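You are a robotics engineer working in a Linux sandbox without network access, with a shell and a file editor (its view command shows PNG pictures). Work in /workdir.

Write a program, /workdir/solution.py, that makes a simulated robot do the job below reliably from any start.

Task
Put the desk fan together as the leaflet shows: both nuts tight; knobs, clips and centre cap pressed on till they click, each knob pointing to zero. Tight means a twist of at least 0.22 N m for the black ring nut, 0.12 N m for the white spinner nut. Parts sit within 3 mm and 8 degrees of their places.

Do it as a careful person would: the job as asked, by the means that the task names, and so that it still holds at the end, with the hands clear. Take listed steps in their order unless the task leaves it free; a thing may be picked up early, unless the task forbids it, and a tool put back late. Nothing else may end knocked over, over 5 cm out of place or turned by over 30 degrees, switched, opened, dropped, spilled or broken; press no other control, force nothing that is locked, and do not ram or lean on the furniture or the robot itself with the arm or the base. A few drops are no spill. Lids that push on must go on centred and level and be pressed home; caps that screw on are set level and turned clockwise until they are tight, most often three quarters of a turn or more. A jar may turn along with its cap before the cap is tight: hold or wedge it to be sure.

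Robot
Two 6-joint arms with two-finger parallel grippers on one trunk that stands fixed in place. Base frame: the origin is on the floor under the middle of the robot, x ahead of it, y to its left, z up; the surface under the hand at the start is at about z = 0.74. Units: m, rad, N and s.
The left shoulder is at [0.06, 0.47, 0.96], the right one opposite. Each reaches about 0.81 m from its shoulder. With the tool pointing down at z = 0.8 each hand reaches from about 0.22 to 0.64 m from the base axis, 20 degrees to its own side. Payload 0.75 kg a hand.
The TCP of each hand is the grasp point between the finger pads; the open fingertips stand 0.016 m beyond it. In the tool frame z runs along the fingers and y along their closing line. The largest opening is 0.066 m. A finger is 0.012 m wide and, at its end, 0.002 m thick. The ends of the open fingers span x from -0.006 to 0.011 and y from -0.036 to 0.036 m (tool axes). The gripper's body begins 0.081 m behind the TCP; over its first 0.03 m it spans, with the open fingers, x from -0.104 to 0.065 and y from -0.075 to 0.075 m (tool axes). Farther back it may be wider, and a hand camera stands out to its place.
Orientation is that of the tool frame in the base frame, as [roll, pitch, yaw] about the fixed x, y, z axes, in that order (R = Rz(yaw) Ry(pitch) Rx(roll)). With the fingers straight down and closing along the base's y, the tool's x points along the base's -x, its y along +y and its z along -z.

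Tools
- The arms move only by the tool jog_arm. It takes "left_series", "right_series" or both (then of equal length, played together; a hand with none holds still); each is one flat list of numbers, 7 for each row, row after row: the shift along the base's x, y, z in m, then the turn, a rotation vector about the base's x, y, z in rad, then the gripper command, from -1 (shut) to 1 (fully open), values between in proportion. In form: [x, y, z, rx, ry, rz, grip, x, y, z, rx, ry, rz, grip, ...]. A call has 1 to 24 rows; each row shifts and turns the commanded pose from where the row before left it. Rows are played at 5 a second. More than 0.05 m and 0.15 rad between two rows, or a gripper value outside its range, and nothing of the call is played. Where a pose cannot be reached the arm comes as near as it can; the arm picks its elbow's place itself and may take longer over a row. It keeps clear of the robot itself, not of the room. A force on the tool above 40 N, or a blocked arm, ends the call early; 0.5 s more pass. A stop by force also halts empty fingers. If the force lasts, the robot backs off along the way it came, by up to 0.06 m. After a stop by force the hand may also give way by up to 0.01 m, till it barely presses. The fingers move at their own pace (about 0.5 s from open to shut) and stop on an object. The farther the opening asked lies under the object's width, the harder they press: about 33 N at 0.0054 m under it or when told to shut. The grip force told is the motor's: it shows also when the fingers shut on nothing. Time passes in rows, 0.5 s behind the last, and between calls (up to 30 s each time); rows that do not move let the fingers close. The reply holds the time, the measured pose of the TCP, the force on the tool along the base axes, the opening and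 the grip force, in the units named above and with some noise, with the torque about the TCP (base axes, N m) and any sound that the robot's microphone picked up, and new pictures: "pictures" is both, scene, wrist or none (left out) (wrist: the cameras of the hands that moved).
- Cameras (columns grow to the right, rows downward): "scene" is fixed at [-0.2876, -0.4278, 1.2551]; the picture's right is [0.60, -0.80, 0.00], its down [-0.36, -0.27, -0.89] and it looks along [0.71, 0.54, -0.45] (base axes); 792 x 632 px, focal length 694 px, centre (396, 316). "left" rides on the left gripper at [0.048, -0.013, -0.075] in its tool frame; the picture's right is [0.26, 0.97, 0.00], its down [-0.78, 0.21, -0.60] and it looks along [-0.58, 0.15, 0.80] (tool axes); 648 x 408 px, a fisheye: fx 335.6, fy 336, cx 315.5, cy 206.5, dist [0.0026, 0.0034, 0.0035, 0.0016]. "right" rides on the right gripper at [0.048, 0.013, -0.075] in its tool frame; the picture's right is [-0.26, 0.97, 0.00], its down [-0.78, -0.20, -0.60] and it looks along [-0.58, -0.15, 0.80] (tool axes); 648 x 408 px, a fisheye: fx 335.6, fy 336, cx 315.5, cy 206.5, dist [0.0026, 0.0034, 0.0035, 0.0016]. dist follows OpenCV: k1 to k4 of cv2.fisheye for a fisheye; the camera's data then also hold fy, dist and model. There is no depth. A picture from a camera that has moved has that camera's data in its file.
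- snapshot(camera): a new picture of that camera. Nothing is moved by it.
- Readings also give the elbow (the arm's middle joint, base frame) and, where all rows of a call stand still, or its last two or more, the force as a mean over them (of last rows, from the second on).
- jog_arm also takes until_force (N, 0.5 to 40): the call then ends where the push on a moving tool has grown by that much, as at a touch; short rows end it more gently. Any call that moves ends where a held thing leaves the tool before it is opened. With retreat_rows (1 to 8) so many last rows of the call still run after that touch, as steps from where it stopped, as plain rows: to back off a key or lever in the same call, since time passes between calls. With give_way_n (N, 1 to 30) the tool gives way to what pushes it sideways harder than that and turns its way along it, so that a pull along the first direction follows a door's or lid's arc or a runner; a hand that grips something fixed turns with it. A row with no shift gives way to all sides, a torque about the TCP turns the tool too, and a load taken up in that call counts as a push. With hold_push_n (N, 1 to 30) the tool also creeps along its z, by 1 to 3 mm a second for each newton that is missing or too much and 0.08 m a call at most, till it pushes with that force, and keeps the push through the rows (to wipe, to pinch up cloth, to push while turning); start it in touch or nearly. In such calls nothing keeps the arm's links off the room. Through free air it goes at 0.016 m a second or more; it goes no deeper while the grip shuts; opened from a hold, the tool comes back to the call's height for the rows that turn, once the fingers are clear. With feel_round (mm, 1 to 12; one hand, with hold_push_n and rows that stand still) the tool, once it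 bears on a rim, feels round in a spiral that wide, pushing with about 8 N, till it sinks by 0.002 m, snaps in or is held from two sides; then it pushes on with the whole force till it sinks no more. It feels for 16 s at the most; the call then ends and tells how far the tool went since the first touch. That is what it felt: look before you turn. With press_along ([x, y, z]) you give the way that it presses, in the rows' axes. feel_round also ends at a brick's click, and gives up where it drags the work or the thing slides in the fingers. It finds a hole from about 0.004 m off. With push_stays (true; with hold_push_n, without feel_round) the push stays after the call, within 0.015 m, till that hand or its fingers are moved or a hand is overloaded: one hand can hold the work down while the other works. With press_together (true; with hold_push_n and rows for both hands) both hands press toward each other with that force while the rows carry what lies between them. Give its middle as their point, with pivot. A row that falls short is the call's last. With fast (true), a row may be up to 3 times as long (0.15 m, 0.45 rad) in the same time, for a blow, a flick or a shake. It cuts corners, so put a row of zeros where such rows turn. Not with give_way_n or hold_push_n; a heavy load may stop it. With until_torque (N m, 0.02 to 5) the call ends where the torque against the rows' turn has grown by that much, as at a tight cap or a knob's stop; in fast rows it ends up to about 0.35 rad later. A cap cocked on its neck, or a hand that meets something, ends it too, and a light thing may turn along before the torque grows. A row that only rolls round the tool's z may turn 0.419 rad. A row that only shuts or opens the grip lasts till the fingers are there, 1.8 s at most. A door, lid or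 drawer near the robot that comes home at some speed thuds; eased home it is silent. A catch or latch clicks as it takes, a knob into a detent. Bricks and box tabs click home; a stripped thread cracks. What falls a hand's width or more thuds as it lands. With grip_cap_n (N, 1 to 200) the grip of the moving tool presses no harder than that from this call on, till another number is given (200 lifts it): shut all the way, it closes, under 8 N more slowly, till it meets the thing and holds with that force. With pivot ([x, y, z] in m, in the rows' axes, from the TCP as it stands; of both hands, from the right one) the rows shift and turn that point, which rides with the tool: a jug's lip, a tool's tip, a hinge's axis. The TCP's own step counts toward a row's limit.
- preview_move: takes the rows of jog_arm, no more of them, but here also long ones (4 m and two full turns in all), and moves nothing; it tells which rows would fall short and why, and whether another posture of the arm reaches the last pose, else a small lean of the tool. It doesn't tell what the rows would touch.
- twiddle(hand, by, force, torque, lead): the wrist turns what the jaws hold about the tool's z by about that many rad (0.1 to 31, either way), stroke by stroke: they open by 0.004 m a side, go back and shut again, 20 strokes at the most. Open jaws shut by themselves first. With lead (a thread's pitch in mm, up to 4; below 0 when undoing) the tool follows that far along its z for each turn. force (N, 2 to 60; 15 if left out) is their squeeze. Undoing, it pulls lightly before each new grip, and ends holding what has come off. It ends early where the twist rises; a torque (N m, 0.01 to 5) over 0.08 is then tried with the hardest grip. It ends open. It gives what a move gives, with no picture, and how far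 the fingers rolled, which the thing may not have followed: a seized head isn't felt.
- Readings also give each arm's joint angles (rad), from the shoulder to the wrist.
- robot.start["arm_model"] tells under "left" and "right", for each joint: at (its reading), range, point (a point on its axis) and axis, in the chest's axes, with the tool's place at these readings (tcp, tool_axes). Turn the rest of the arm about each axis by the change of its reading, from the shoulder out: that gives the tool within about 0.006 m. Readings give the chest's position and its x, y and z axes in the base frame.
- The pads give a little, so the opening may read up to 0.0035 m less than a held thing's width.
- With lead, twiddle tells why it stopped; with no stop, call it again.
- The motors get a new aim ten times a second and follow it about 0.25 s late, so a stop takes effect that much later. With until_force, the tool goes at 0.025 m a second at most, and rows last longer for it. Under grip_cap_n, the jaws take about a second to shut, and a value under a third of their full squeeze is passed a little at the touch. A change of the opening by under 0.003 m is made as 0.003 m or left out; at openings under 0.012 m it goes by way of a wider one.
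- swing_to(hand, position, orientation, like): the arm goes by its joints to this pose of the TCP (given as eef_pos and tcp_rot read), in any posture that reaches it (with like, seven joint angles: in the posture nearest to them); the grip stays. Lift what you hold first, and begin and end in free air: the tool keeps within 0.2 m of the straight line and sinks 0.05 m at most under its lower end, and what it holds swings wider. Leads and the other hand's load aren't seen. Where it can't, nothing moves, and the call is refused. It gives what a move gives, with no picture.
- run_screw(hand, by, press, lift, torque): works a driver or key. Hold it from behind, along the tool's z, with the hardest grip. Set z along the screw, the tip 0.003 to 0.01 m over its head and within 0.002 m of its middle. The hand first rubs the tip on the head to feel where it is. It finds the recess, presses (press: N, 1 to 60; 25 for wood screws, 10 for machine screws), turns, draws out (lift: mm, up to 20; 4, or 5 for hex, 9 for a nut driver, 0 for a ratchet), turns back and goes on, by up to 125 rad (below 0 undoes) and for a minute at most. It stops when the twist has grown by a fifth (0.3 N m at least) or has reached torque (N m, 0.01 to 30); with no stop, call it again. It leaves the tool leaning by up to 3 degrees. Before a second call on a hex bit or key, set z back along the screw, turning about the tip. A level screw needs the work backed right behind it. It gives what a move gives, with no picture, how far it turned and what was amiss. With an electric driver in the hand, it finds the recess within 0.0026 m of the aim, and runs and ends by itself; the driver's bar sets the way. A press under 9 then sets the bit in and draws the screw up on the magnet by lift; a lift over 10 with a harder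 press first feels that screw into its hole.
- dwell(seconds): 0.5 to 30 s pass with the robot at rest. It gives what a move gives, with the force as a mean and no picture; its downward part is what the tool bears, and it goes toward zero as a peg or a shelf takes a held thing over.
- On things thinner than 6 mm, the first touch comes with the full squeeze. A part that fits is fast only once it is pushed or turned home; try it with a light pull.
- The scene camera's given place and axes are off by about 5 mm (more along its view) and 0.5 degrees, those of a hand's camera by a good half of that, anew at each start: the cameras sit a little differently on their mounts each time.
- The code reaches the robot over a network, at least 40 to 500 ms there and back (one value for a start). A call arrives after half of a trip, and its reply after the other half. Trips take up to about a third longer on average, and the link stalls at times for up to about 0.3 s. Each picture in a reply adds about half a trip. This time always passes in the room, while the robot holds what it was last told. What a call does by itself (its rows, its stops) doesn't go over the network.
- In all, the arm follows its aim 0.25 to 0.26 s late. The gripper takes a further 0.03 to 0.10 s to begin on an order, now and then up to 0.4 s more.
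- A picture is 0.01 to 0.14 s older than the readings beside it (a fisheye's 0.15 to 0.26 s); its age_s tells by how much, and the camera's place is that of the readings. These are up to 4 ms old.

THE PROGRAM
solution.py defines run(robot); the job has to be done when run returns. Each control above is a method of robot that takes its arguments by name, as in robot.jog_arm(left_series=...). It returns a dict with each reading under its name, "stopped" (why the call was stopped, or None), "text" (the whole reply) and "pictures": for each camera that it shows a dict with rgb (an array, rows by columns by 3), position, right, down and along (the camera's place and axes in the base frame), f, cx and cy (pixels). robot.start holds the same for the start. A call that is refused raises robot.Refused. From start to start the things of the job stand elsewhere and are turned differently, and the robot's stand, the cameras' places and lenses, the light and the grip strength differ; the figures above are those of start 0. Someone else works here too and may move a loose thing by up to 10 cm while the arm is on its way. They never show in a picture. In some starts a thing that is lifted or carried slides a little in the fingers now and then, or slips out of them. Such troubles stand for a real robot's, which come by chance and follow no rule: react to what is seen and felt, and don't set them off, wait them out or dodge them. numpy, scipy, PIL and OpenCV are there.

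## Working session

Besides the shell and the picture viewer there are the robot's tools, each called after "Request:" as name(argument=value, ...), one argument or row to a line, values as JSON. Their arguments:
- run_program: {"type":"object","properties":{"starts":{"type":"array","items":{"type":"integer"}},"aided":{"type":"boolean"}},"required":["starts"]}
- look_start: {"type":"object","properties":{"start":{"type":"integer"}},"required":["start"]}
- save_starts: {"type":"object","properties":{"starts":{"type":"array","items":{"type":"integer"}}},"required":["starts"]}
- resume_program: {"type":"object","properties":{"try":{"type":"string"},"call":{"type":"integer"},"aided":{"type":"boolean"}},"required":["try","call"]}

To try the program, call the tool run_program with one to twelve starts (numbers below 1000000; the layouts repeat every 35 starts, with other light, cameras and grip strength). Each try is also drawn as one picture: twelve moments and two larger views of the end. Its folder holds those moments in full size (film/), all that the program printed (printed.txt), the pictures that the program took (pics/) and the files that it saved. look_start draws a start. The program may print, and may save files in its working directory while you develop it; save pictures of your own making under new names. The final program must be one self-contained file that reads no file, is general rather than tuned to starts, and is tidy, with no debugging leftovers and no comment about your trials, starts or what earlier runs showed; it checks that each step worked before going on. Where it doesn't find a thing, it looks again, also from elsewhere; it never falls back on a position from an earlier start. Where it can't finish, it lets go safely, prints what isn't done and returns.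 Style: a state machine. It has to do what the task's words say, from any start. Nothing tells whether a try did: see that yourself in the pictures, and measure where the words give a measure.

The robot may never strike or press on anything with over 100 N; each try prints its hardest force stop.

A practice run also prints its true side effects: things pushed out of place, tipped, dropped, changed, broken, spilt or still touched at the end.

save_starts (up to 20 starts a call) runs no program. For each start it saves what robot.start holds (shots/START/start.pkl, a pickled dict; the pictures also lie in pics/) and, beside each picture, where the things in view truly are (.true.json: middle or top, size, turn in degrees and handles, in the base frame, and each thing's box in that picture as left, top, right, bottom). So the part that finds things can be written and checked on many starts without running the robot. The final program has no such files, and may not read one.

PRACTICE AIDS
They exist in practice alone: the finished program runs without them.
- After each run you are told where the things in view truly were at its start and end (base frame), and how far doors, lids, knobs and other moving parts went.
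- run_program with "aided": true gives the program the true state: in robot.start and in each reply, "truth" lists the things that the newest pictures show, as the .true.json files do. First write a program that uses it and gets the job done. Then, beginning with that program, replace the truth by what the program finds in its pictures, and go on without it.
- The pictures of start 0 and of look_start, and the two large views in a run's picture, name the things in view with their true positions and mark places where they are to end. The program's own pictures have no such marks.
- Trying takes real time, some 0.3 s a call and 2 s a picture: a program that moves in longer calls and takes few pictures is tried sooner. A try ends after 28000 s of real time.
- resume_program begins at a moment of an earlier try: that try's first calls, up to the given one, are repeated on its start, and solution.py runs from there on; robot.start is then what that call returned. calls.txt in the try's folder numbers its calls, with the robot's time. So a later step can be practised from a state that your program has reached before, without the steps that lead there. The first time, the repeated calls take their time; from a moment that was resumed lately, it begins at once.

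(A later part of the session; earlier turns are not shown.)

```bash
cd /workdir && sed -n 1010,1480p solution.py
```

```text
    tint = cv2.GaussianBlur(logs @ kind.tint[0], (0, 0), 0.6)
    total, known = np.zeros((2, *tint.shape), np.float32)
    for angle in np.arange(16) * math.pi / 8:
        inner, outer = (np.roll(tint, np.round(along(angle)[:2] * radius / CELL).astype(int), (0, 1))
                        for radius in (0.65 * kind.radius, 1.1 * kind.radius + 6 * MM))
        contrast = np.tanh((inner - outer) / np.float32(0.35))
        shown = np.isfinite(contrast)
        total += np.where(shown, contrast, 0)
        known += shown
    enough = known >= 11
    return enough * cv2.dilate(enough * total / np.maximum(known, 14), np.ones((3, 3), np.uint8)), enough


def tinted(logs, kind, inset):
    """For each cell, how far its colour departs from the board's toward a large part's tint."""
    known = np.isfinite(logs[..., 0])
    sample = logs[known & (inset > 20 * MM)]
    if len(sample) < 1500:
        return np.zeros((2, *known.shape))
    excess = (np.nan_to_num(logs - np.median(sample, 0)) @ kind.tint.T).min(-1)
    if kind is WHITE_GUARD:
        excess = cv2.morphologyEx(np.clip(excess, -0.3, 1), cv2.MORPH_TOPHAT, np.ones((4, 4), np.uint8)) * (excess > 0.2)
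    return np.array([np.clip(excess - 0.1, 0, 1) * ((inset > 0) | (kind.tint is not BRIGHT)), known])


def likelihoods(views, kinds, board):
    """For each kind, a map of how well the pictures agree that such a part lies there."""
    sums = {kind: np.zeros((2, *MAP.shape[:2]), np.float32) for kind in kinds}
    inset, near = board.inset(MAP), board.near(MAP)
    for view in views:
        low, high = overhead(view, BOARD_Z + 7 * MM), overhead(view, BOARD_Z + 22 * MM)
        for kind in sums:
            sums[kind] += standing_out(low, kind) if kind.small else tinted(high, kind, inset) * near
    return {kind: cv2.GaussianBlur(total / (seen + 0.4), (0, 0), 1.5 if kind.small else 0.4 * kind.radius / CELL)
            for kind, (total, seen) in sums.items()}


def peaks(scores, apart, count):
    """The best places of a map with their scores, at least so far apart."""
    scores = scores * (scores == cv2.dilate(scores, np.ones((5, 5), np.uint8)))
    for _ in range(count):
        best = np.unravel_index(np.argmax(scores), scores.shape)
        if scores[best] <= 0:
            return
        yield MAP[best], float(scores[best])
        scores = np.where(norm(MAP - MAP[best], axis=-1) < apart, 0, scores)


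class Board:
    """The grey board that the parts lie on or next to, and its log colour in each hand's camera."""

    def __init__(self, views):
        slopes, samples = [], {}
        for view in views:
            logs = overhead(view, BOARD_Z)
            slopes.append(np.clip(np.gradient(cv2.GaussianBlur(logs @ np.float32([-1, 0, 1]), (0, 0), 1)), -0.05, 0.05))
            samples.setdefault(view.arm, []).append(logs[::4, ::4].copy())
        slopes = (np.nansum(slopes, 0) / (np.isfinite(slopes).sum(0) + 1)).astype(np.float32)
        middle = (np.array(MAP.shape[:2]) - 1) / 2
        half = np.round(BOARD_HALF / CELL).astype(int)
        options = []
        for yaw in np.arange(-10, 10.1, 0.5) * DEG:
            spin = rot_z(yaw)[:2, :2]
            warp = np.c_[spin.T, middle[::-1] - spin.T @ middle[::-1]]
            score = 0
            for axis in (0, 1):
                slope = cv2.warpAffine(slopes[axis], warp, MAP.shape[1::-1], flags=cv2.INTER_LINEAR | cv2.WARP_INVERSE_MAP)
                line = cv2.blur(slope, (2 * half[1], 1) if axis == 0 else (1, 2 * half[0]), borderType=cv2.BORDER_CONSTANT)
                score = score + np.roll(line, half[axis], axis) - np.roll(line, -half[axis], axis)
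            best = np.unravel_index(np.argmax(score), score.shape)
            options.append((score[best], yaw, MAP[0, 0] + (middle + spin @ (best - middle)) * CELL))
        _, yaw, centre = max(options, key=lambda option: option[0])
        self.pose = pose([*centre, BOARD_Z], rot_z(yaw))
        inner = self.inset(MAP[::4, ::4]) > 20 * MM
        self.tones = {arm: np.nanmedian(np.array(logs)[:, inner], (0, 1)) for arm, logs in samples.items()}

    def local(self, points):
        return (np.asarray(points)[..., :2] - self.pose[:2, 3]) @ self.pose[:2, :2]

    def inset(self, points):
        """How far inside the board's edge these points lie."""
        return (BOARD_HALF - np.abs(self.local(points))).min(-1)

    def near(self, points):
        """Which points lie on the board or beside it, short of the leaflet behind."""
        return (self.inset(points) > -0.16) & (np.abs(self.local(points)[..., 0] + 0.015) < BOARD_HALF[0] + 0.055)

    def ground(self, points):
        return np.where(self.inset(points) > -3 * MM, BOARD_Z, TABLE_Z)

    def outward(self, point):
        """The heading of the nearest edge."""
        local = self.local(point)
        axis = np.argmin(BOARD_HALF - np.abs(local))
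        return heading(self.pose[:2, axis] * np.sign(local[axis]))


def lying(kind, place, rotation, ground):
    """The pose of a part, turned so, whose middle is over the place and whose foot is at that height."""
    where = pose([*place, 0] - rotation[:, 2] * kind.height / 2, rotation)
    return raised(where, ground - apply(where, kind.skin)[:, 2].min())


def ways_to_lie(kind, place, board):
    """Groups of poses in which such a part may rest at the place, each with how far it may tilt
    from them and how likely it is."""
    spins = [rot_z(yaw * DEG) for yaw in range(0, 1 if kind.small else kind.period, 15)]
    inset = board.inset(place)
    grounds = [z for z, near in ((BOARD_Z, inset > -10 * MM), (TABLE_Z, inset < 10 * MM - 0.8 * kind.radius)) if near]
    groups = [([lying(kind, place, spin, z) for spin in spins], 0.5 * DEG, 1.0) for z in grounds]
    if -kind.radius - 10 * MM < inset < 10 * MM:
        out = board.outward(place)
        least = math.asin(min((BOARD_Z - TABLE_Z) / (2 * kind.radius), 1))
        tips = [rot_z(out) @ rot_y(tilt) for tilt in least * np.array([1.1, 1.5, 1.9]) if tilt < 50 * DEG]
        groups.append(([lying(kind, place, tip @ spin, TABLE_Z) for tip in tips for spin in spins], 4 * DEG, 0.93))
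    if kind.small:
        sides = [rot_z(yaw * DEG) @ rot_y(90 * DEG) for yaw in range(0, 180, 20)]
        groups.append(([lying(kind, place, side, board.ground(place)) for side in sides], 1 * DEG, 0.85))
    return groups


def spun(where, kind, step):
    """The pose turned about its own axis through all that the kind's symmetry leaves open."""
    return [where @ round_about(yaw) for yaw in range(0, kind.period or 1, step)]


def pointed(view, where):
    """A knob's pose, turned so that its y runs along the light mark on its top."""
    turns = spun(where, SPEED_KNOB, 5)
    mark = np.linspace((0, 3, 16), (0, 9.5, 16), 6) * MM
    pixels = np.array([view.project(apply(inverse(view.pose) @ turned, mark)) for turned in turns])
    light = view.colours(pixels)[..., 1] * view.sees(pixels.reshape(-1, 2)).reshape(pixels.shape[:2])
    return turns[np.argmax(light.mean(1))]


def pin_down(view, kind, guesses, shift, twist, reach=0.0, blockers=()):
    """Like sight, and with a second search for the turn about the axis where small marks alone show it."""
    fit = sight(view, kind.body, guesses, shift, twist, reach, blockers)
    if kind in KNOBS:
        return sight(view, kind.body, [pointed(view, fit.pose)], shift, twist, 0.0, blockers)
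    if kind.small or not reach:
        return fit
    again = sight(view, kind.body, spun(fit.pose, kind, kind.period // 18), shift, twist, 5 * MM, blockers)
    return max(fit, again, key=lambda fit: fit.support)


def end_for_end(views, kind, where):
    """The pose, turned over if the end that shows best says so: the blind hole is in the underside."""
    ends = [(sense * unit(apply(inverse(where), view.pose[:3, 3]) - z * UP)[2], sense, z, view)
            for view in views for z, sense in ((kind.height - 0.8 * MM, 1), (0.0, -1))]
    facing, sense, z, view = max(ends, key=lambda end: end[0])
    if kind not in (*KNOBS, SPINNER_NUT, CLIP, CAP) or facing < 0.35:
        return where
    seen = sight(view, kind.body, [where], 4 * MM, 1 * DEG, 7 * MM)
    rings = [lifted(rounded_outline(*[share * kind.radius] * 3, 12)[0], z) for share in (0.12, 0.65)]
    centre, around = (view.colours(view.project(apply(seen.where, ring))).mean(1) + 5 for ring in rings)
    hollow = np.median(centre) < 0.76 * np.quantile(around, 0.3)
    return where @ pose(kind.height * UP, DOWN) if seen.support > 0.45 and hollow == (sense > 0) else where


def examine(views, kind, place, board, reach, blockers=()):
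    """How well these pictures agree on such a part near the place, and the best fit of it."""
    options = []
    for guesses, tilt, odds in ways_to_lie(kind, place, board):
        fits = [pin_down(view, kind, guesses, (reach, reach, 1 * MM), (tilt, tilt, 10 * DEG), reach, blockers) for view in views]
        best = max(fits, key=lambda fit: fit.support)
        apart = np.mean([min(norm(Thing(kind, fit.pose).middle - Thing(kind, best.pose).middle), 8 * MM) for fit in fits])
        options.append((np.mean([fit.support for fit in fits]) * odds - apart / (25 * MM), best))
    return max(options, key=lambda option: option[0])


def colour_fits(views, thing, board):
    """Whether a small part, taken against the board's grey, has the colour of its kind."""
    middle = UP * thing.kind.height / 2
    points = apply(thing.pose, middle + 0.7 * (thing.kind.skin - middle))
    logs = [np.log(view.colours(view.project(apply(inverse(view.pose), points))) + 12) - board.tones[view.arm] for view in views]
    red, green, blue = np.median(logs, (0, 1))
    return norm((np.array([green, red - green, blue - green]) - COLOURS[thing.kind]) / (0.4, 0.17, 0.3)) < 2


def best_views(views, kind, place, others=()):
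    """The pictures that show most of such a part at the place, the nearest and fullest first.  The stand
    may hide it, and a white part cannot be told from the white guard before it."""
    def share(view):
        seen = view.sees(view.project(apply(inverse(view.pose), points)))
        for other in others:
            if other.kind is STAND or other.kind is WHITE_GUARD and kind in (SPINNER_NUT, CAP):
                back = inverse(other.pose)
                seen &= ~(STAND.body if other.kind is STAND else BOWL).hides(apply(back, points), apply(back, view.pose[:3, 3]), 0)
        return seen.mean()

    points = kind.skin[::7] + [*place, BOARD_Z]
    shares = {view: share(view) for view in views}
    return sorted((view for view in views if shares[view] > (0.95 if kind.small else 0.5)),
                  key=lambda view: norm(view.pose[:3, 3] - points.mean(0)) / shares[view])


def find_things(views, kinds, board, known=()):
    """The parts of these kinds that the pictures show besides those that are known.  Larger ones
    are sought first, since a piece of one may look like a smaller one."""
    things, maps = [], likelihoods(views, kinds, board)
    for kind in sorted(maps, key=lambda kind: -kind.radius):
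        others = [*known, *things]
        blockers = [(thing.kind.body, thing.pose) for thing in others if not thing.kind.small]
        options = []
        for place, score in peaks(maps[kind] * board.near(MAP), min(2 * kind.radius, 50 * MM), 20):
            if score < 0.3 * kind.small or sum(support > 0.72 for support, _ in options) >= kinds.count(kind):
                break
            showing = best_views(views, kind, place, others)[:3]
            if showing and not any(thing.covers(place) for thing in others):
                agreed, fit = examine(showing, kind, place, board, 7 * MM if kind.small else 30 * MM, blockers)
                thing, support = Thing(kind, fit.pose), (fit.support + agreed) / 2
                options.append((support * (0.5 + 0.6 * score) * colour_fits(showing, thing, board) if kind.small else support, thing))
        options.sort(key=lambda option: -option[0])
        things += [thing for support, thing in options[:kinds.count(kind)] if support > 0.5]
    return things


def level_at(x, y, yaw):
    return pose([x, y, BOARD_Z], rot_z(yaw))


def find_landmarks(views, board):
    """The stand and the guards on the board, from cameras that may be some degrees off."""
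    marks = []
    for kind, scores in likelihoods(views, (STAND, *GUARDS), board).items():
        for place, _ in peaks(scores, 70 * MM, 5):
            fits = [pin_down(view, kind, spun(level_at(*place, 0), kind, 15), 20 * MM, (3 * DEG, 3 * DEG, 10 * DEG), 55 * MM)
                    for view in best_views(views, kind, place)[:3]]
            best = max(fits, key=lambda fit: fit.support, default=Fit(None))
            if best.support > 0.56:
                marks.append(Thing(kind, level_at(*best.pose[:2, 3], yaw_of(best.pose))))
                break
    return marks


class Gauge:
    """Finds each arm's joint offsets from how large parts that stand on the board show in its pictures."""

    def __init__(self, arms):
        self.arms, self.sightings = arms, []
        self.places = np.zeros((0, 3))

    def misses(self, x, sightings):
        errors, places = dict(zip(self.arms, x[:18].reshape(2, 9))), x[18:].reshape(-1, 3)
        rows = [(errors[arm] - USUAL_ERRORS) / np.repeat([0.04, 2 * MM, 4 * MM], [6, 2, 1]) for arm in self.arms]
        rows.append((places - self.places).ravel())
        for arm, joints, number, where, weight in sightings:
            camera = arm.tool_at(joints, errors[arm]) @ arm.mount
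            miss = weight @ difference(inverse(camera) @ level_at(*places[number]), where)
            rows.append(miss / (1 + miss @ miss / 40) ** 0.25)
        return np.concatenate(rows)

    def add(self, marks, views, doubt):
        """Take these pictures of the marks into account.  The marks may lie off by the doubt."""
        first = len(self.places)
        self.places = np.r_[self.places, [[*mark.pose[:2, 3], yaw_of(mark.pose)] for mark in marks]]
        for reach in (doubt, 8 * MM):
            twist, sightings = reach / 0.5, list(self.sightings)
            for number, mark in enumerate(marks, first):
                for view in best_views(views, mark.kind, mark.pose[:2, 3]):
                    guesses = [mark.pose @ pose(rotation=rot_z(yaw)) for yaw in (0, -twist, twist)]
                    fit = sight(view, mark.kind.body, guesses, reach / 2, twist, reach)
                    if fit.support > 0.55 and fit.count > 150:
                        weight = np.linalg.cholesky(np.linalg.inv(fit.covariance + spread_of(0.3 * MM, 0.002))).T
                        sightings.append((view.arm, view.joints, number, fit.where, weight))
            x = np.r_[self.arms[0].errors, self.arms[1].errors, self.places.ravel()]
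            x = least_squares(self.misses, x, x_scale=0.01, args=(sightings,), max_nfev=15).x
            self.arms[0].errors, self.arms[1].errors = x[:18].reshape(2, 9)
            self.places = x[18:].reshape(-1, 3)
            for mark, place in zip(marks, self.places[first:]):
                mark.pose = level_at(*place)
            for view in views:
                view.arm.locate(view)
        self.sightings = sightings

    @property
    def sure(self):
        return all(sum(sighting[0] is arm for sighting in self.sightings) >= 3 for arm in self.arms)


# ----------------------------------------------------------------------------------------------
# The fan as it grows, and the choice of grasps and ways that keep clear of everything.
# ----------------------------------------------------------------------------------------------

ORDER = (SPEED_KNOB, TIMER_KNOB, WHITE_GUARD, RING_NUT, SPACER, PROPELLER, SPINNER_NUT, TEAL_GUARD,
         CLIP, CLIP, CLIP, CLIP, CAP)


class Seat:
    """Where a part goes.  Heights of its underside above the stand's, in millimetres: at the top of
    what it must pass, at the mouth of its fit, where it rests unforced, and where it ends."""

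    def __init__(self, top, mouth, rest, end, places=((0, 0),)):
        self.top, self.mouth, self.rest, self.end = np.array([top, mouth, rest, end]) * MM
        self.places = [placed(x, y, end) for x, y in places]


SEATS = {
    SPEED_KNOB: Seat(30.5, 30.5, 22.5, 21.5, [(-KNOB_X, KNOB_Y)]),
    TIMER_KNOB: Seat(30.5, 30.5, 22.5, 21.5, [(KNOB_X, KNOB_Y)]),
    WHITE_GUARD: Seat(144, 93.1, 87.8, 87.8),
    RING_NUT: Seat(144, 106.4, 98.7, 93.5),
    SPACER: Seat(144, 144, 105.5, 105.5),
    PROPELLER: Seat(144, 144, 114, 114),
    SPINNER_NUT: Seat(144, 144, 141.5, 134.5),
    TEAL_GUARD: Seat(149, 136.8, 124.3, 124.3),
    CLIP: Seat(136.8, 136.8, 130.5, 129, [TAB_RADIUS * along(angle * DEG)[:2] for angle in TAB_ANGLES]),
    CAP: Seat(167.8, 167.8, 159.5, 157.5),
}
BLADE_DISC = Solid(62, (4, 16), shows="")
PINS = Body(WHITE_GUARD.body.solids[3::2])
NECK_AND_SHAFT = Body(STAND.body.solids[4:6])


class Fan:
    """The stand and the parts on it, whose poses are given in the stand's frame."""

    def __init__(self, where, parts=()):
        self.pose, self.parts = where, list(parts)

    @property
    def due(self):
        return ORDER[len(self.parts)]

    def has(self, kind):
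        return any(part.kind is kind for part in self.parts)

    def free_seats(self, kind):
        return [seat for seat in SEATS[kind].places
                if all(norm(seat[:3, 3] - part.pose[:3, 3]) > 3 * MM for part in self.parts if part.kind is kind)]

    def at_turn_of(self, kind):
        """The fan as it will be when this kind of part is put on."""
        fan = Fan(self.pose, self.parts)
        for earlier in ORDER[len(self.parts):ORDER.index(kind)]:
            fan.parts.append(Thing(earlier, fan.free_seats(earlier)[0]))
        return fan

    @property
    def body(self):
        """What shows of it from above."""
        shown = {part.kind: part.kind.body for part in self.parts}
        shown[PROPELLER] = Body([PROPELLER.body.solids[0], BLADE_DISC])
        body, hidden = STAND.body, ()
        if self.has(WHITE_GUARD):
            body, hidden = NECK_AND_SHAFT, KNOBS
        if self.has(TEAL_GUARD):
            body, hidden, shown[WHITE_GUARD] = Body([]), (*KNOBS, *NUTS, SPACER, PROPELLER), PINS
        return sum((shown[part.kind].moved(part.pose) for part in self.parts if part.kind not in hidden), body)

    @property
    def pieces(self):
        """The stand and the large parts on it, in the base frame."""
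        return [Thing(STAND, self.pose)] + [Thing(part.kind, self.pose @ part.pose) for part in self.parts if not part.kind.small]

    @property
    def skin(self):
        skins = [apply(part.pose, BLADE_DISC.skin(8 * MM)) if part.kind is PROPELLER else part.skin for part in self.parts]
        return apply(self.pose, np.concatenate([STAND.skin, *skins]))

    def goals(self, kind):
        """The poses in which the part may be put on."""
        step = kind.period if kind in KNOBS + GUARDS else 10
        return np.array([self.pose @ seat @ round_about(yaw) for seat in self.free_seats(kind) for yaw in range(0, 360, step)])


def corners(*spans):
    return np.stack(np.meshgrid(*spans), -1).reshape(-1, 3) * MM


FINGERS = [Hull(finger_points(hull, 1, 0) * MM) for hull in FINGER_HULLS]
HAND_CORNERS = corners((-104, 65), (-75, 75), (-81, -135))
HAND_EDGES = np.r_[corners((-104, 65), (-75, 75), (-81, -111)), corners((-6, 11), (-8, 8), TIP_Z)]
TIP_SIDES = np.sign(HAND_EDGES) * (HAND_EDGES[:, 2:] > 0) * [0, 1, 0]
HAND_POINTS = np.r_[corners(np.linspace(-104, 65, 9), np.linspace(-75, 75, 7), (-81, -108, -135)),
                    corners((-25, 0, 25), np.linspace(-45, 45, 5), (0, -30, -55))]
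HAND = [Hull(HAND_CORNERS), Hull(corners((-50, 50), (-50, 50), (-135, -250)))]
TRUNK = np.array([0.195, 0.835])  # the x of its front and the z of its top
FIRST_TWIST, LAST_TWIST = -2.6, 2.5
LEANS = np.array([0, 10, 20, 30, 40, 48, -10, -20, -30]) * DEG
VANTAGES = ((0, -1.5, 0), (0, -0.9, 0.1), (0, -0.5, 0.45), (0, 0, 0.2), (0.06, 0, 0.55), (0, 0.5, 0.45), (0, 0.9, 0.1), (0, 1.5, 0))
FOOT = STAND.body.solids[0].skin(6 * MM)


def clearance(tool, gap, points):
    """The room that the hand has among these points, over the board and before the robot's trunk,
    beyond what its big parts need."""
    local = apply(inverse(tool), points)
    beside = local.copy()
    beside[:, 1] = np.abs(local[:, 1]) - gap / 2
    edges = apply(tool, HAND_EDGES + TIP_SIDES * gap / 2)
    return min(FINGERS[0].distance(beside), FINGERS[1].distance(beside) - 2 * MM,
               *(hull.distance(local) - 5 * MM for hull in HAND), apply(tool, HAND_CORNERS)[:, 2].min() - BOARD_Z - 10 * MM,
               (edges[:, ::2] - TRUNK).max(1).min())


def crowding(room, least):
    """The cost of having so little room."""
    return math.inf if room < least else max(0.0, 1 - (room - least) / (5 * MM)) ** 2


def strain(arm, tools):
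    """The cost of the arm's postures for these poses of the tool."""
    joints = arm.joints_for(tools)
    slack = arm.slack(joints)
    cost = 2 * np.maximum(0.3 - slack, 0) + 0.1 * joints[..., 3] ** 2 + 0.01 * joints[..., 5] ** 2
    return np.where(slack > 0.02, cost, np.inf)


def as_held(kind, held):
    """A part's pose in the tool's frame once the pads have centred it and set it square."""
    if kind is WHITE_GUARD:
        return held
    axis = held[:3, 2]
    square, pinched = ([0, 1, 0], kind.height / 2) if abs(axis[1]) > 0.7 else ([1, 0, 1], kind.hold_z)
    rotation = turn_between(axis, unit(axis * square)) @ held[:3, :3]
    return pose(apply(held, UP * pinched) * [1, 0, 1] - rotation[:, 2] * pinched, rotation)


def tip_heights(tools, gaps, board):
    """How high the lowest corner of the fingertips stands over the ground at these openings."""
    tips = corners((TIP_X - 4.8, TIP_X + 4.8), np.outer([-1, 1], gaps).ravel() / 2 / MM, TIP_Z)
    ends = tips @ np.swapaxes(tools[..., :3, :3], -1, -2) + tools[..., None, :3, 3]
    return (ends[..., 2] - board.ground(ends)).min(-1), ends[..., 2].min(-1)


def grasps(thing, board, leans, askew=False):
    """Poses of the tool that pinch the part with the closing line level, and their costs.  The closing
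    line is square to the part's axis unless it may be askew."""
    kind, axis, tipped = thing.kind, thing.pose[:3, 2], tilt_of(thing.pose) > 50 * DEG
    centre = thing.middle if tipped else apply(thing.pose, UP * kind.hold_z)
    if kind is WHITE_GUARD:  # it is held by its rim, midway between two pins
        rims = [(thing.pose @ round_about(side + aside), 0.4 * bool(aside)) for side in range(0, 360, 90) for aside in (-15, 0, 15)]
        spots = [(apply(rim, (74.2 * MM, 0, kind.hold_z)), heading(rim[:3, 1] * sense), cost) for rim, cost in rims for sense in (1, -1)]
    elif kind is TEAL_GUARD:  # its tabs are in view while they lie along the tool's axes
        spots = [(centre, yaw_of(thing.pose) + (TAB_ANGLES[0] + yaw) * DEG, 1 - math.cos(4 * yaw * DEG)) for yaw in range(0, 360, 10)]
    else:
        spots = [(centre, (0 if thing.upright else heading(axis)) + yaw * DEG, 0.0) for yaw in range(0, 360, 10)]
    pad = pose((0 if kind in NUTS else -TIP_X * MM, 0, kind.hold_z - kind.tips_z - TIP_Z * MM))
    centres, yaws, costs = (np.repeat(column, len(leans), 0) for column in zip(*spots))
    leans = np.tile(leans, len(spots))
    tools = np.tile(np.eye(4), (len(leans), 1, 1))
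    tools[:, :3, :3], tools[:, :3, 3] = hand_turn(yaws, leans), centres
    tools = tools @ pad
    heights, lowest = tip_heights(tools, [kind.width, kind.opening + 4 * MM], board)
    lifts = np.maximum(1.5 * MM - heights, 0)
    tools[:, 2, 3] += lifts
    skews = np.abs(tools[:, :3, 1] @ axis)
    usable = (askew | (skews < (0.1 if tipped else 0.35))) & (lowest + lifts < thing.skin[:, 2].max() - 2.5 * MM)
    return tools[usable], (costs + np.maximum(0.8 * leans, -1.3 * leans) + 2 * skews + lifts / (8 * MM))[usable]


def looking_at(arm, point, distance, yaw, lean):
    """The pose of the tool at which the hand's camera has the point in clear view."""
    rotation = hand_turn(yaw, lean)
    return pose(point - rotation @ (unit((-0.35, 0.14 * arm.side, 0.92)) * distance + arm.mount[:3, 3]), rotation)


class Plan:
    """Which arm takes a part with which pose of the tool, and where part and tool end: down on the
    board, or on the fan.  In that case the seat is the goal in the stand's frame."""

    def __init__(self, thing, arm, grasp, goal, end, cost):
        self.thing, self.arm, self.grasp, self.goal, self.end = thing, arm, grasp, goal, end
        self.cost, self.onward, self.seat = cost, math.inf, None

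    @property
    def mounts(self):
        return self.seat is not None
```

```bash
cd /workdir && sed -n 1480,1960p solution.py
```

```text
    def turned_back(self):
        """The plan that puts the part back where it was taken from."""
        return Plan(self.thing, self.arm, self.grasp, self.goal, self.grasp, self.cost)


def trouble(things):
    """The cost of moving these parts aside."""
    return sum(1 if thing.kind.small else 4 for thing in things)


def cheapest(plans):
    return min(filter(None, plans), key=lambda plan: plan.cost, default=None)


class Room:
    """What is known of the table: the board, the fan and the loose parts."""

    def __init__(self, arms, board, fan, things):
        self.arms, self.board, self.fan, self.things = arms, board, fan, things
        self.near, self.shunned, self.askew = None, [], False
        front = max([BOARD_HALF[0] + 0.035] + [board.local(thing.middle)[0] + 0.03 for thing in things])
        across, up = np.meshgrid(np.arange(-0.36, 0.37, 0.012), np.arange(0.0, 0.27, 0.012))
        self.leaflet = apply(board.pose, np.stack([front + 0.5 * up, across, up + TABLE_Z - BOARD_Z], -1).reshape(-1, 3))

    def obstacles(self, without=None, near=None):
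        skins = [thing.skin for thing in self.things if thing is not without]
        if without is None or without.kind is not STAND:
            skins.append(self.fan.skin)
        points = np.concatenate([self.leaflet, *skins])
        return points if near is None else points[norm(points[:, :2] - near[:2], axis=1) < 0.28]

    def blockers(self, thing):
        """The large things that may hide some of this one."""
        return [(other.kind.cover, other.pose) for other in self.things + self.fan.pieces
                if not other.kind.small and other.kind is not thing.kind and norm(other.middle - thing.middle) < 0.2]

    def without(self, *things):
        room = copy.copy(self)
        room.things = [thing for thing in self.things if thing not in things]
        return room

    def at_turn_of(self, kind, stand):
        """The room as it will be when such a part is put on, with the stand at that pose."""
        room = self.without(*(thing for thing in self.things if ORDER.index(thing.kind) < ORDER.index(kind)))
        room.fan, room.near = self.fan.at_turn_of(kind), None
        room.fan.pose = stand
        return room

    def pick_cost(self, thing, tool, around):
        kind, own = thing.kind, thing.skin
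        cost = crowding(min(clearance(raised(tool, h), kind.opening, around) for h in (0, kind.hover)), 2.5 * MM)
        if kind is PROPELLER:
            blades = own[norm(kind.skin[:, :2], axis=1) > 16 * MM]
            return cost + 0.5 * crowding(min(clearance(tool, gap, blades) for gap in (kind.width, kind.opening)), 0.5 * MM)
        return cost + (math.inf if clearance(tool, kind.opening, own) < 0.5 * MM else 0)

    def reach_costs(self, arm, thing, tools):
        """The costs of the arm's postures at these grasps, of departing from the plan in hand, and of
        doing again what has gone wrong."""
        def like(plan, within):
            return (arm is plan.arm) & (norm(tools - plan.grasp, axis=(1, 2)) < within)

        costs = strain(arm, tools) + strain(arm, raised(tools, thing.kind.hover))
        costs += sum(0.5 * like(plan, 0.5) for plan in self.shunned if plan.thing.kind is thing.kind)
        return costs + 0.4 * ~like(self.near, 0.15) if self.near else costs

    def picks(self, thing):
        """The poses of the tool with which an arm could take the part."""
        tools, around = grasps(thing, self.board, LEANS, self.askew)[0], self.obstacles(thing, thing.middle)
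        reached = np.min([self.reach_costs(arm, thing, tools) for arm in self.arms], 0) < math.inf
        return (tool for tool in tools[reached] if self.pick_cost(thing, tool, around) < math.inf)

    def can_pick(self, thing):
        return next(self.picks(thing), None) is not None

    def goal_costs(self, arm, kind, ends, goals, mounts):
        """The costs of these poses of the tool at the goals, as far as posture and sight go."""
        seat = SEATS[kind]
        rise = seat.top - seat.end + 12 * MM if mounts else 30 * MM
        costs = strain(arm, ends) + strain(arm, raised(ends, rise))
        if not mounts:
            sunk = np.maximum(-tip_heights(ends, [kind.release], self.board)[0], 0)
            return costs + np.where(sunk < 3 * MM, sunk / (3 * MM), np.inf), rise
        joints = arm.joints_for(ends)
        costs += np.where(joints[..., 2] > 0.6, 6 * np.maximum(0.9 - joints[..., 2], 0), np.inf)
        if kind in NUTS:
            costs += np.abs(joints[..., 5] - FIRST_TWIST)
        elif kind in (*KNOBS, CLIP):
            inward = self.fan.pose[:2, 3] - goals[:, :2, 3]
            facing = -(ends[..., :2, 0] * inward).sum(-1) / norm(inward, axis=-1) / norm(ends[..., :2, 0], axis=-1)
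            costs += 0.3 * (1 - facing) + np.where(facing > -0.3, 0, 0.8 if kind is CLIP else np.inf)
        return costs, rise

    def best_plan(self, thing, goals, mounts, holder=None, places=None):
        """The cheapest way to take the part to one of the goals.  The holder is an arm that has it already.
        `places` keeps the costs of crowding at the goals for further searches in the same room."""
        kind, best = thing.kind, None
        around, there = self.obstacles(thing, thing.middle), self.obstacles(thing, goals[0, :3, 3])
        leans = LEANS[:1] if mounts and kind in NUTS else LEANS
        tools, own_costs = (holder.tool[None], np.zeros(1)) if holder else grasps(thing, self.board, leans, self.askew)
        if not len(tools):
            return None
        helds = [inverse(tool) @ thing.pose for tool in tools]
        ends = goals[None] @ np.array([inverse(held if holder else as_held(kind, held)) for held in helds])[:, None]
        picks, places = {}, {} if places is None else places
        for arm in [holder] if holder else self.arms:
            at_goals, rise = self.goal_costs(arm, kind, ends, goals, mounts)
            costs = (own_costs + (0 if holder else self.reach_costs(arm, thing, tools)))[:, None] + at_goals
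            for i, j in zip(*np.unravel_index(np.argsort(costs, axis=None), costs.shape)):
                if costs[i, j] >= (best.cost if best else math.inf):
                    break
                key = np.round(ends[i, j] * 1000).astype(int).tobytes()
                if key not in places and picks.get(i, 0) < math.inf:
                    room = min(clearance(raised(ends[i, j], h), kind.release, there) for h in (0, rise / 2, rise))
                    places[key] = crowding(room, (-1 if holder else 1) * MM if mounts else 4 * MM)
                if i not in picks and places[key] < math.inf:
                    picks[i] = 0 if holder else self.pick_cost(thing, tools[i], around)
                cost = costs[i, j] + picks.get(i, 0) + places.get(key, 0)
                if cost < (best.cost if best else math.inf):
                    best = Plan(thing, arm, tools[i], goals[j], ends[i, j], cost)
        return best

    def mounting(self, thing, holder=None, seat=None, places=None):
        """A plan that takes the part straight onto the fan, to this seat or to any that is free.
        A nut has to sit on the wrist's axis."""
        if holder and thing.kind in NUTS:
            held = inverse(holder.tool) @ thing.pose
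            fit = norm(held[:2, 3] / (3 * MM, 5.5 * MM)) < 1 and angle_between(held[:3, 2], -UP) < 7 * DEG
        else:
            fit = holder or tilt_of(thing.pose) < (5 if thing.kind in NUTS else 15) * DEG
        goals = self.fan.goals(thing.kind) if seat is None else (self.fan.pose @ seat)[None]
        plan = self.best_plan(thing, goals, True, holder, places) if fit else None
        if plan:
            plan.seat = inverse(self.fan.pose) @ plan.goal
        return plan

    def free_spots(self, thing, way, spare):
        """Places on or just before the board with room for the part and the hand, the handiest first.
        They lie off the stand's way and the spare points."""
        radius = thing.kind.radius
        spots = MAP[::12, ::12].reshape(-1, 2)
        steady = thing.kind.small and tilt_of(thing.pose) < 50 * DEG
        before = steady & (np.abs(self.board.local(spots)[:, 0] + BOARD_HALF[0] + radius + 24 * MM) < 12 * MM)
        spots = spots[before | (self.board.inset(spots) > min(radius, 30 * MM) + 18 * MM)]
        spots = spots[norm(spots - way[-1][:2, 3], axis=1) > 0.125 + radius]
        taken = np.concatenate([self.obstacles(thing)[::3], *(apply(where, FOOT[::3]) for where in way), *spare])[:, :2]
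        room = np.array([norm(taken - spot, axis=1).min() for spot in spots]) - radius
        reach = np.min([norm(spots - arm.shoulder[:2], axis=1) for arm in self.arms], 0)
        costs = norm(spots - thing.middle[:2], axis=1) + np.abs(reach - 0.45) + 5 * np.maximum(0.07 - room, 0)
        return [spots[k] for k in np.argsort(costs + (self.board.inset(spots) < 0)) if room[k] > 20 * MM]

    def ferrying(self, thing, spare=(), holder=None):
        """A plan that sets the part down where it can be taken onto the fan, or else between the arms.
        One that is tipped is turned as far toward upright as the wrist allows, and topples the rest."""
        if not holder and not self.can_pick(thing):
            return None
        kind, tilt = thing.kind, tilt_of(thing.pose)
        way = [self.fan.pose] + [where for leg in self.stand_legs() for where in leg]
        later = self.at_turn_of(kind, way[-1]).without(thing)
        nearest = min((arm.shoulder - thing.middle for arm in self.arms), key=norm)
        aligned = rot_z(-heading(thing.pose[:3, 2] if tilt < 150 * DEG else nearest)) @ thing.pose[:3, :3]
        spots, yaws, places = self.free_spots(thing, way, spare), range(0, 360, 30), {}
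        if not spots and not kind.small and not holder:
            return self.making_room(thing, way, spare)

        def plan_to(spot, rotation, yaws):
            goals = np.array([lying(kind, spot, rot_z(yaw * DEG) @ rotation, self.board.ground(spot)) for yaw in yaws])
            return self.best_plan(thing, goals, False, holder)

        for swing in dict.fromkeys(np.clip((tilt, tilt - 25 * DEG, 0), 0, 65 * DEG)):
            rotation, plans = rot_y(-swing) @ aligned, []
            upright = yaw_of(rotation) if kind.period else 0.0
            for spot in spots[:120:3] + spots[120::2]:
                plan = plan_to(spot, rotation, yaws)
                if plan is None:
                    continue
                costs = {yaw: then.cost for yaw in (yaws if kind in KNOBS else [0])
                         if (then := later.mounting(Thing(kind, level_at(*spot, yaw * DEG + upright)), places=places))}
                handy = [yaw for yaw in costs if costs[yaw] < min(costs.values()) + 0.4]
                if handy and (onward := plan_to(spot, rotation, handy) if kind in KNOBS else plan):
                    plan, onward.onward = onward, min(costs.values())
                if plan.onward < 2.2:
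                    return plan
                plans.append(plan)
                if kind in KNOBS and len(plans) > 8:
                    break
            plans = [plan for plan in plans if holder or not thing.upright or norm(plan.goal[:2, 3] - thing.middle[:2]) > 30 * MM]
            if plans:
                return min(plans, key=lambda plan: plan.cost + min(2 * plan.onward, 20)
                           + 10 * max(norm(plan.goal[:3, 3] - arm.shoulder) for arm in self.arms))
        return None

    def making_room(self, thing, way, spare):
        """A plan that takes a small part off a place where this large one could then lie."""
        small = [other for other in self.things if other.kind.small]
        options = [(spot, [other for other in small if norm(other.skin[:, :2] - spot, axis=1).min() < thing.kind.radius + 22 * MM])
                   for spot in self.without(*small).free_spots(thing, way, spare)]
        spot, crowd = min(options, key=lambda option: len(option[1]), default=(None, []))
        return next(filter(None, (self.ferrying(other, (*spare, thing.kind.skin + [*spot, 0])) for other in crowd)), None)

    def freeing(self, thing):
        """A plan that takes away a neighbour which keeps the hand from this part."""
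        if self.can_pick(thing):
            return None
        others = [other for other in self.things if other is not thing and norm(other.middle - thing.middle) < 0.3]
        options = [(tool, [other for other in others if self.pick_cost(thing, tool, other.skin) == math.inf])
                   for tool in self.without(*others).picks(thing)]
        options.sort(key=lambda option: trouble(option[1]))
        for tool, hindering in options[:6]:
            hand = apply(tool, HAND_POINTS)
            spare = hand[hand[:, 2] < BOARD_Z + 55 * MM], thing.skin
            if plan := next(filter(None, (self.ferrying(other, spare) for other in hindering)), None):
                return plan
        return None

    def fishing(self, thing):
        """A plan that fetches a clip from so near the fan that it cannot be pinched squarely.  It is as
        long as it is wide, so the pads turn it one way or the other."""
        room = copy.copy(self)
        room.askew = thing.kind is CLIP
        return room.ferrying(thing)

    def stand_legs(self):
        """How the stand is slid and then turned to where both arms can work on it, with its knobs
        toward the robot: for each leg, the poses along it."""
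        def reach(spot):
            return min(norm(spot - arm.shoulder[:2]) for arm in self.arms)

        def facing(spot):
            def farthest_clip(turned):
                return max(reach(apply(level_at(*spot, turned), seat[:3, 3])[:2]) for seat in SEATS[CLIP].places)

            best = min(np.arange(-110, -69, 5) * DEG, key=farthest_clip)
            good = abs(wrap(yaw + 90 * DEG)) < 30 * DEG and farthest_clip(yaw) < max(farthest_clip(best) + 9 * MM, 0.555)
            return yaw if good else best

        if self.fan.has(WHITE_GUARD):
            return []
        here, yaw = self.fan.pose[:2, 3], yaw_of(self.fan.pose)
        x = 0.355 + np.clip(0.07 - self.board.inset((0.355, 0)), 0, 0.055)
        if -0.022 < here[0] - x < 0.012 and abs(here[1]) < 0.045 and reach(here) < 0.572:
            routes = [[here]]
        else:
            spots = sorted(((x, y) for y in (0, -0.015, 0.015, -0.035, 0.035)), key=lambda spot: reach(spot) > 0.562)[:3]
            routes = [[*corner, spot] for spot in spots if reach(spot) < 0.568
                      for corner in ([], [(spot[0], here[1])], [(here[0], spot[1])])]
        ways = []
        for route in routes:
            stops = [level_at(*spot, yaw) for spot in (here, *route)] + [level_at(*route[-1], facing(route[-1]))]
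            steps = [norm(difference(b, a) / [1, 1, 1, 10, 10, 10]) for a, b in zip(stops, stops[1:])]
            ways.append([straight(a, b, math.ceil(step / 0.022)) for a, b, step in zip(stops, stops[1:], steps) if step > 8 * MM])
        return min(ways, key=lambda legs: trouble(self.in_the_way(legs)) + 0.8 * len(legs))

    def in_the_way(self, legs):
        """The parts that the stand's foot would meet along these legs."""
        def meets(thing, where):
            return (np.abs(apply(inverse(where), thing.skin)[:, :2] / MM - (0, -22)) < (72, 82)).all(1).any()

        return [thing for thing in self.things if any(meets(thing, where) for leg in legs for where in leg)]

    def shoving(self, leg):
        """A plan that moves the stand along the leg, held by its motor."""
        stand, plans = Thing(STAND, level_at(*self.fan.pose[:2, 3], yaw_of(self.fan.pose))), []
        around = self.obstacles(stand)
        tools, own_costs = grasps(stand, self.board, LEANS[:6])
        paths = np.array([stand.pose, *leg])[None] @ inverse(stand.pose) @ tools[:, None]
        for arm in self.arms:
            jumps = np.abs(np.diff(arm.joints_for(paths), axis=1)).max((1, 2))
            costs = (own_costs + self.reach_costs(arm, stand, tools) + strain(arm, paths).max(1)
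                     + strain(arm, raised(paths[:, -1], STAND.hover)) + np.where(jumps < 0.8, 0, np.inf))
            for i in np.argsort(costs)[:min(40, np.isfinite(costs).sum())]:
                cost = costs[i] + self.pick_cost(stand, tools[i], around)
                plans.append(Plan(stand, arm, tools[i], leg, paths[i, -1], cost))
        return cheapest(plan for plan in plans if plan.cost < math.inf)

    def shut_in(self, thing, stand):
        """Whether the fan, with its stand at that pose, would overhang the part or keep the hand from it."""
        later = thing.kind.small and thing.kind not in KNOBS
        near = norm(thing.middle[:2] - stand[:2, 3]) < (0.112 if thing.upright else 0.15) + thing.kind.radius
        return later and near or not self.at_turn_of(thing.kind, stand).can_pick(thing)

    def next_plan(self):
        """What to move next: a part out of the way, the stand to its place, or the next part onto the fan."""
        legs, kind = self.stand_legs(), self.fan.due
        for thing in self.in_the_way(legs):
            if plan := self.ferrying(thing) or self.freeing(thing):
                return plan
        for thing in self.things if legs or kind is WHITE_GUARD else ():
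            if self.shut_in(thing, legs[-1][-1] if legs else self.fan.pose) and (plan := self.ferrying(thing)):
                return plan
        if legs:
            return self.shoving(legs[0])
        things = [thing for thing in self.things if thing.kind is kind]
        direct = cheapest(map(self.mounting, things))
        if direct and direct.cost < 2.5:
            return direct
        ferry = cheapest(map(self.ferrying, [direct.thing] if direct else things))
        if direct:
            return ferry if ferry and ferry.onward < direct.cost - 1 else direct
        return ferry or next(filter(None, (way(thing) for way in (self.freeing, self.fishing) for thing in things)), None)

    def vantages(self, arm, point, distance):
        """Poses of the tool in free air from which the arm sees the point."""
        points, ahead = self.obstacles(), heading(point - arm.shoulder)
        tools = [looking_at(arm, point, distance + farther, ahead + aside, lean) for farther, aside, lean in VANTAGES]
        return [tool for tool in tools if arm.slack(arm.joints_for(tool)) > 0 and clearance(tool, FULL_GAP, points) > 14 * MM]

    def route(self, arm, target, load, held, wary):
        """Joint angles that take the tool to the target at the lowest height that is clear, or warily high."""
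        def aloft(tool, height):
            tool = raised(tool, max(0.0, height - tool[2, 3]))
            for _ in range(60):
                if arm.joints_for(tool)[2] > JOINT_RANGE[0, 2]:
                    break
                tool = pose(3 * MM * unit((arm.shoulder - tool[:3, 3]) * [1, 1, 0])) @ tool
            return tool

        def clear(tool):
            carried = load and (load.kind.hull.distance(apply(inverse(tool @ held), points)) < 15 * MM
                                or apply(tool @ held, load.kind.skin)[:, 2].min() < BOARD_Z + 15 * MM)
            return not carried and tool[2, 3] > BOARD_Z + 35 * MM and clearance(tool, max(arm.opening, arm.gap), points) > 12 * MM

        here, points = arm.tool, self.obstacles(load)
        for height in (1.0,) if wary else (0.0, 0.83, 0.87, 0.91, 0.95, 0.98, 1.01):
            first, last = aloft(here, height), aloft(target, height)
            start, end = arm.joints_for(first), arm.joints_for(last)
            count = 2 + int(norm(first[:3, 3] - last[:3, 3]) / 0.015 + np.abs(end - start).max() / 0.15)
            if all(map(clear, arm.tool_at(np.linspace(start, end, count)))):
                break
        return arm.line(here, first) + [start, end, end] + arm.line(last, target)


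# ----------------------------------------------------------------------------------------------
# Looking and moving: what the steps of the job are made of.
# ----------------------------------------------------------------------------------------------

# Poses from which a hand surveys its half of the table: x, y, and yaw and lean in degrees.
SWEEP = ((0.27, 0.42, 0, 0), (0.39, 0.43, 0, 0), (0.51, 0.42, 0, 5), (0.49, 0.16, -15, 5), (0.38, 0.14, -15, 0), (0.27, 0.13, -15, 0))
# Ways in which a part may have slid or swung between the pads: shifts and turns in the tool's frame.
SLIPS = np.array([(4, 0, 0, 0, 0, 0), (-4, 0, 0, 0, 0, 0), (0, 0, 4, 0, 0, 0), (0, 0, -3, 0, 0, 0),
                  (0, 0, 0, 0, 8, 0), (0, 0, 0, 0, -8, 0)]) * np.repeat([MM, DEG], 3)
RIM_SLIPS = np.r_[SLIPS, [(0, 0, 0, sag * DEG, 0, swing * DEG) for sag in (-10, -7, -4, 0, 4, 7, 10) for swing in (-11, -5, 0, 5, 11)]]
SHOWS, FEW_POINTS = 0.42, 30  # the least support for an outline, and the count of points that tells little
FAN_SHIFT, FAN_TWIST = np.array([3, 3, 2]) * MM, np.array([0.01, 0.01, 0.03])
RIM_STEPS = [pose(5 * MM * along(angle * DEG)) for angle in range(0, 360, 60)]


def levelled(where):
    return level_at(*where[:2, 3], yaw_of(where))


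class Worker:
    """The arms, what is known of the room, the plan in hand, and the pose of the part in the tool's
    frame while it is held.  It is lost while the room needs looking over."""

    def __init__(self, robot):
        self.link = Link(robot)
        self.arms = [Arm(self.link, name) for name in ("left", "right")]
        self.arm, self.gauge = self.arms[0], Gauge(self.arms)
        self.room = self.plan = self.held = None
        self.lost = True

    @property
    def kind(self):
        return self.plan.thing.kind

    @property
    def fan(self):
        return self.room.fan

    @property
    def grips(self):
        """Whether the fingers are shut on something as wide as the part."""
        return self.arm.opening == 0 and -3.8 * MM < self.arm.gap - self.kind.width < 2.5 * MM

    def use(self, arm):
        """Let this arm work, once the other has withdrawn."""
        if arm is not self.arm:
            self.park()
            self.arm = arm

    def park(self):
        self.travel(pose((0.28, 0.42 * self.arm.side, 1.02), DOWN))

    def travel(self, target, **options):
        load = None if self.held is None else self.plan.thing
        path = self.room.route(self.arm, target, load, self.held, self.lost) if self.room else [self.arm.joints_for(target)]
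        return self.arm.follow(path, **options)

    def look_from(self, target):
        return self.arm.view(self.travel(target, rest=2, look=True))

    def rise(self, height):
        """Go straight up, as far as the arm reaches, and look."""
        while height > 5 * MM and self.arm.joints_for(raised(self.arm.tool, height))[2] < JOINT_RANGE[0, 2]:
            height -= 3 * MM
        return self.arm.view(self.arm.move(raised(self.arm.tool, height), pace=0.02, rest=2, look=True))

    def open(self, opening):
        self.held = None
        self.arm.grip(opening, grip_cap_n=200)

    def sweep(self, swing):
        """Pictures of the whole table, with the hands turned aside by the swing."""
        views = []
        for arm in self.arms:
            self.use(arm)
            arm.opening = FULL_GAP
            own = [self.look_from(pose((x, y * arm.side, 1.0), hand_turn((yaw + swing) * arm.side * DEG, lean * DEG)))
                   for x, y, yaw, lean in SWEEP]
            if not self.gauge.sightings:
                arm.mount = max((fit_mount(view, arm.mount, view.gap) for view in own[2:]), key=lambda found: found[1])[0]
            views += map(arm.locate, own)
        return views

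    def circle(self, point, distance, count):
        """Pictures of the point from several sides, with both hands."""
        views = []
        for arm in sorted(self.arms, key=lambda arm: arm is not self.arm):
            tools = self.room.vantages(arm, point, distance)
            for tool in tools[::1 + (len(tools) - 1) // count] if tools else ():
                self.use(arm)
                views.append(self.look_from(tool))
        return views

    def calibrate(self, views):
        """Find the stand and the guards, and from them the arms' errors.  More pictures are added.
        Tells whether the stand is in sight."""
        marks = find_landmarks(views, Board(views))
        if not marks or marks[0].kind is not STAND:
            return False
        self.gauge.add(marks, views, (20 if self.gauge.sure else 45) * MM)
        parts, things = (self.fan.parts, self.room.things) if self.room else ([], [])
        self.room = Room(self.arms, Board(views), Fan(marks[0].pose, parts), marks[1:] + things)
        closer = self.circle(apply(self.fan.pose, 60 * MM * UP), 0.27, len(VANTAGES))
        self.gauge.add(marks, closer, 20 * MM)
        if not self.gauge.sure:
            raise Lost("too few pictures show the stand")
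        views[:] = [view.arm.locate(view) for view in views + closer]
        self.room = Room(self.arms, Board(views), Fan(marks[0].pose, parts), marks[1:])
        return True

    def better_fit(self, view, fit, blockers=()):
        """A weak fit of the fan may have taken one edge of a rim for the other, so try round about it."""
        if fit.support > 0.75 or fit.count <= FEW_POINTS:
            return fit
        others = [sight(view, self.fan.body, [step @ fit.pose for step in steps], FAN_SHIFT, FAN_TWIST, reach, blockers)
                  for steps, reach in (([np.eye(4)], 10 * MM), (RIM_STEPS, 0.0))]
        best = max([fit] + [other for other in others if other.support > fit.support + 0.04], key=lambda fit: fit.merit)
        return fit if best is fit else self.better_fit(view, best, blockers)

    def find_fan(self, view, blockers=(), doubt=1.0):
        """Correct the fan's pose from this picture; in full doubt, allow that it has slid a little.
        Tells whether the picture bears the pose out, as far as it can show the fan."""
        fan = self.fan
        fit = sight(view, fan.body, [fan.pose], doubt * FAN_SHIFT, doubt * FAN_TWIST, 0.0, blockers)
        if doubt == 1:
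            fit = self.better_fit(view, fit, blockers)
        if fit.support > SHOWS:
            fan.pose = fit.pose
        return fit.support > SHOWS or fit.count <= FEW_POINTS

    def need_fan(self, view, blockers=(), doubt=1.0):
        if not self.find_fan(view, blockers, doubt):
            raise Lost("the fan does not show where it should stand")

    def find_turn(self, view, where):
        """The fit of the fan at about this place.  Only the guards' tabs show its turn, so all turns are tried."""
        fit = sight(view, self.fan.body, [where @ round_about(yaw) for yaw in range(-44, 45, 4)], FAN_SHIFT, FAN_TWIST)
        return fit

    def seek_fan(self, views):
        """Find the fan with a guard on it, although it may have been shoved by some way.  Each picture
        proposes a pose, and the one holds that they all bear out best."""
        steps, body, options = np.linspace(-0.08, 0.08, 5), self.fan.body, []
        guesses = [pose((x, y, 0)) @ levelled(self.fan.pose) for x in steps for y in steps]
        for view in views:
            rough = sight(view, body, guesses, (20 * MM, 20 * MM, 2 * MM), FAN_TWIST, 25 * MM, tries=12)
            where = self.find_turn(view, levelled(self.better_fit(view, rough).pose)).pose
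            options.append([sight(other, body, [where], FAN_SHIFT, FAN_TWIST, 8 * MM) for other in views])
```

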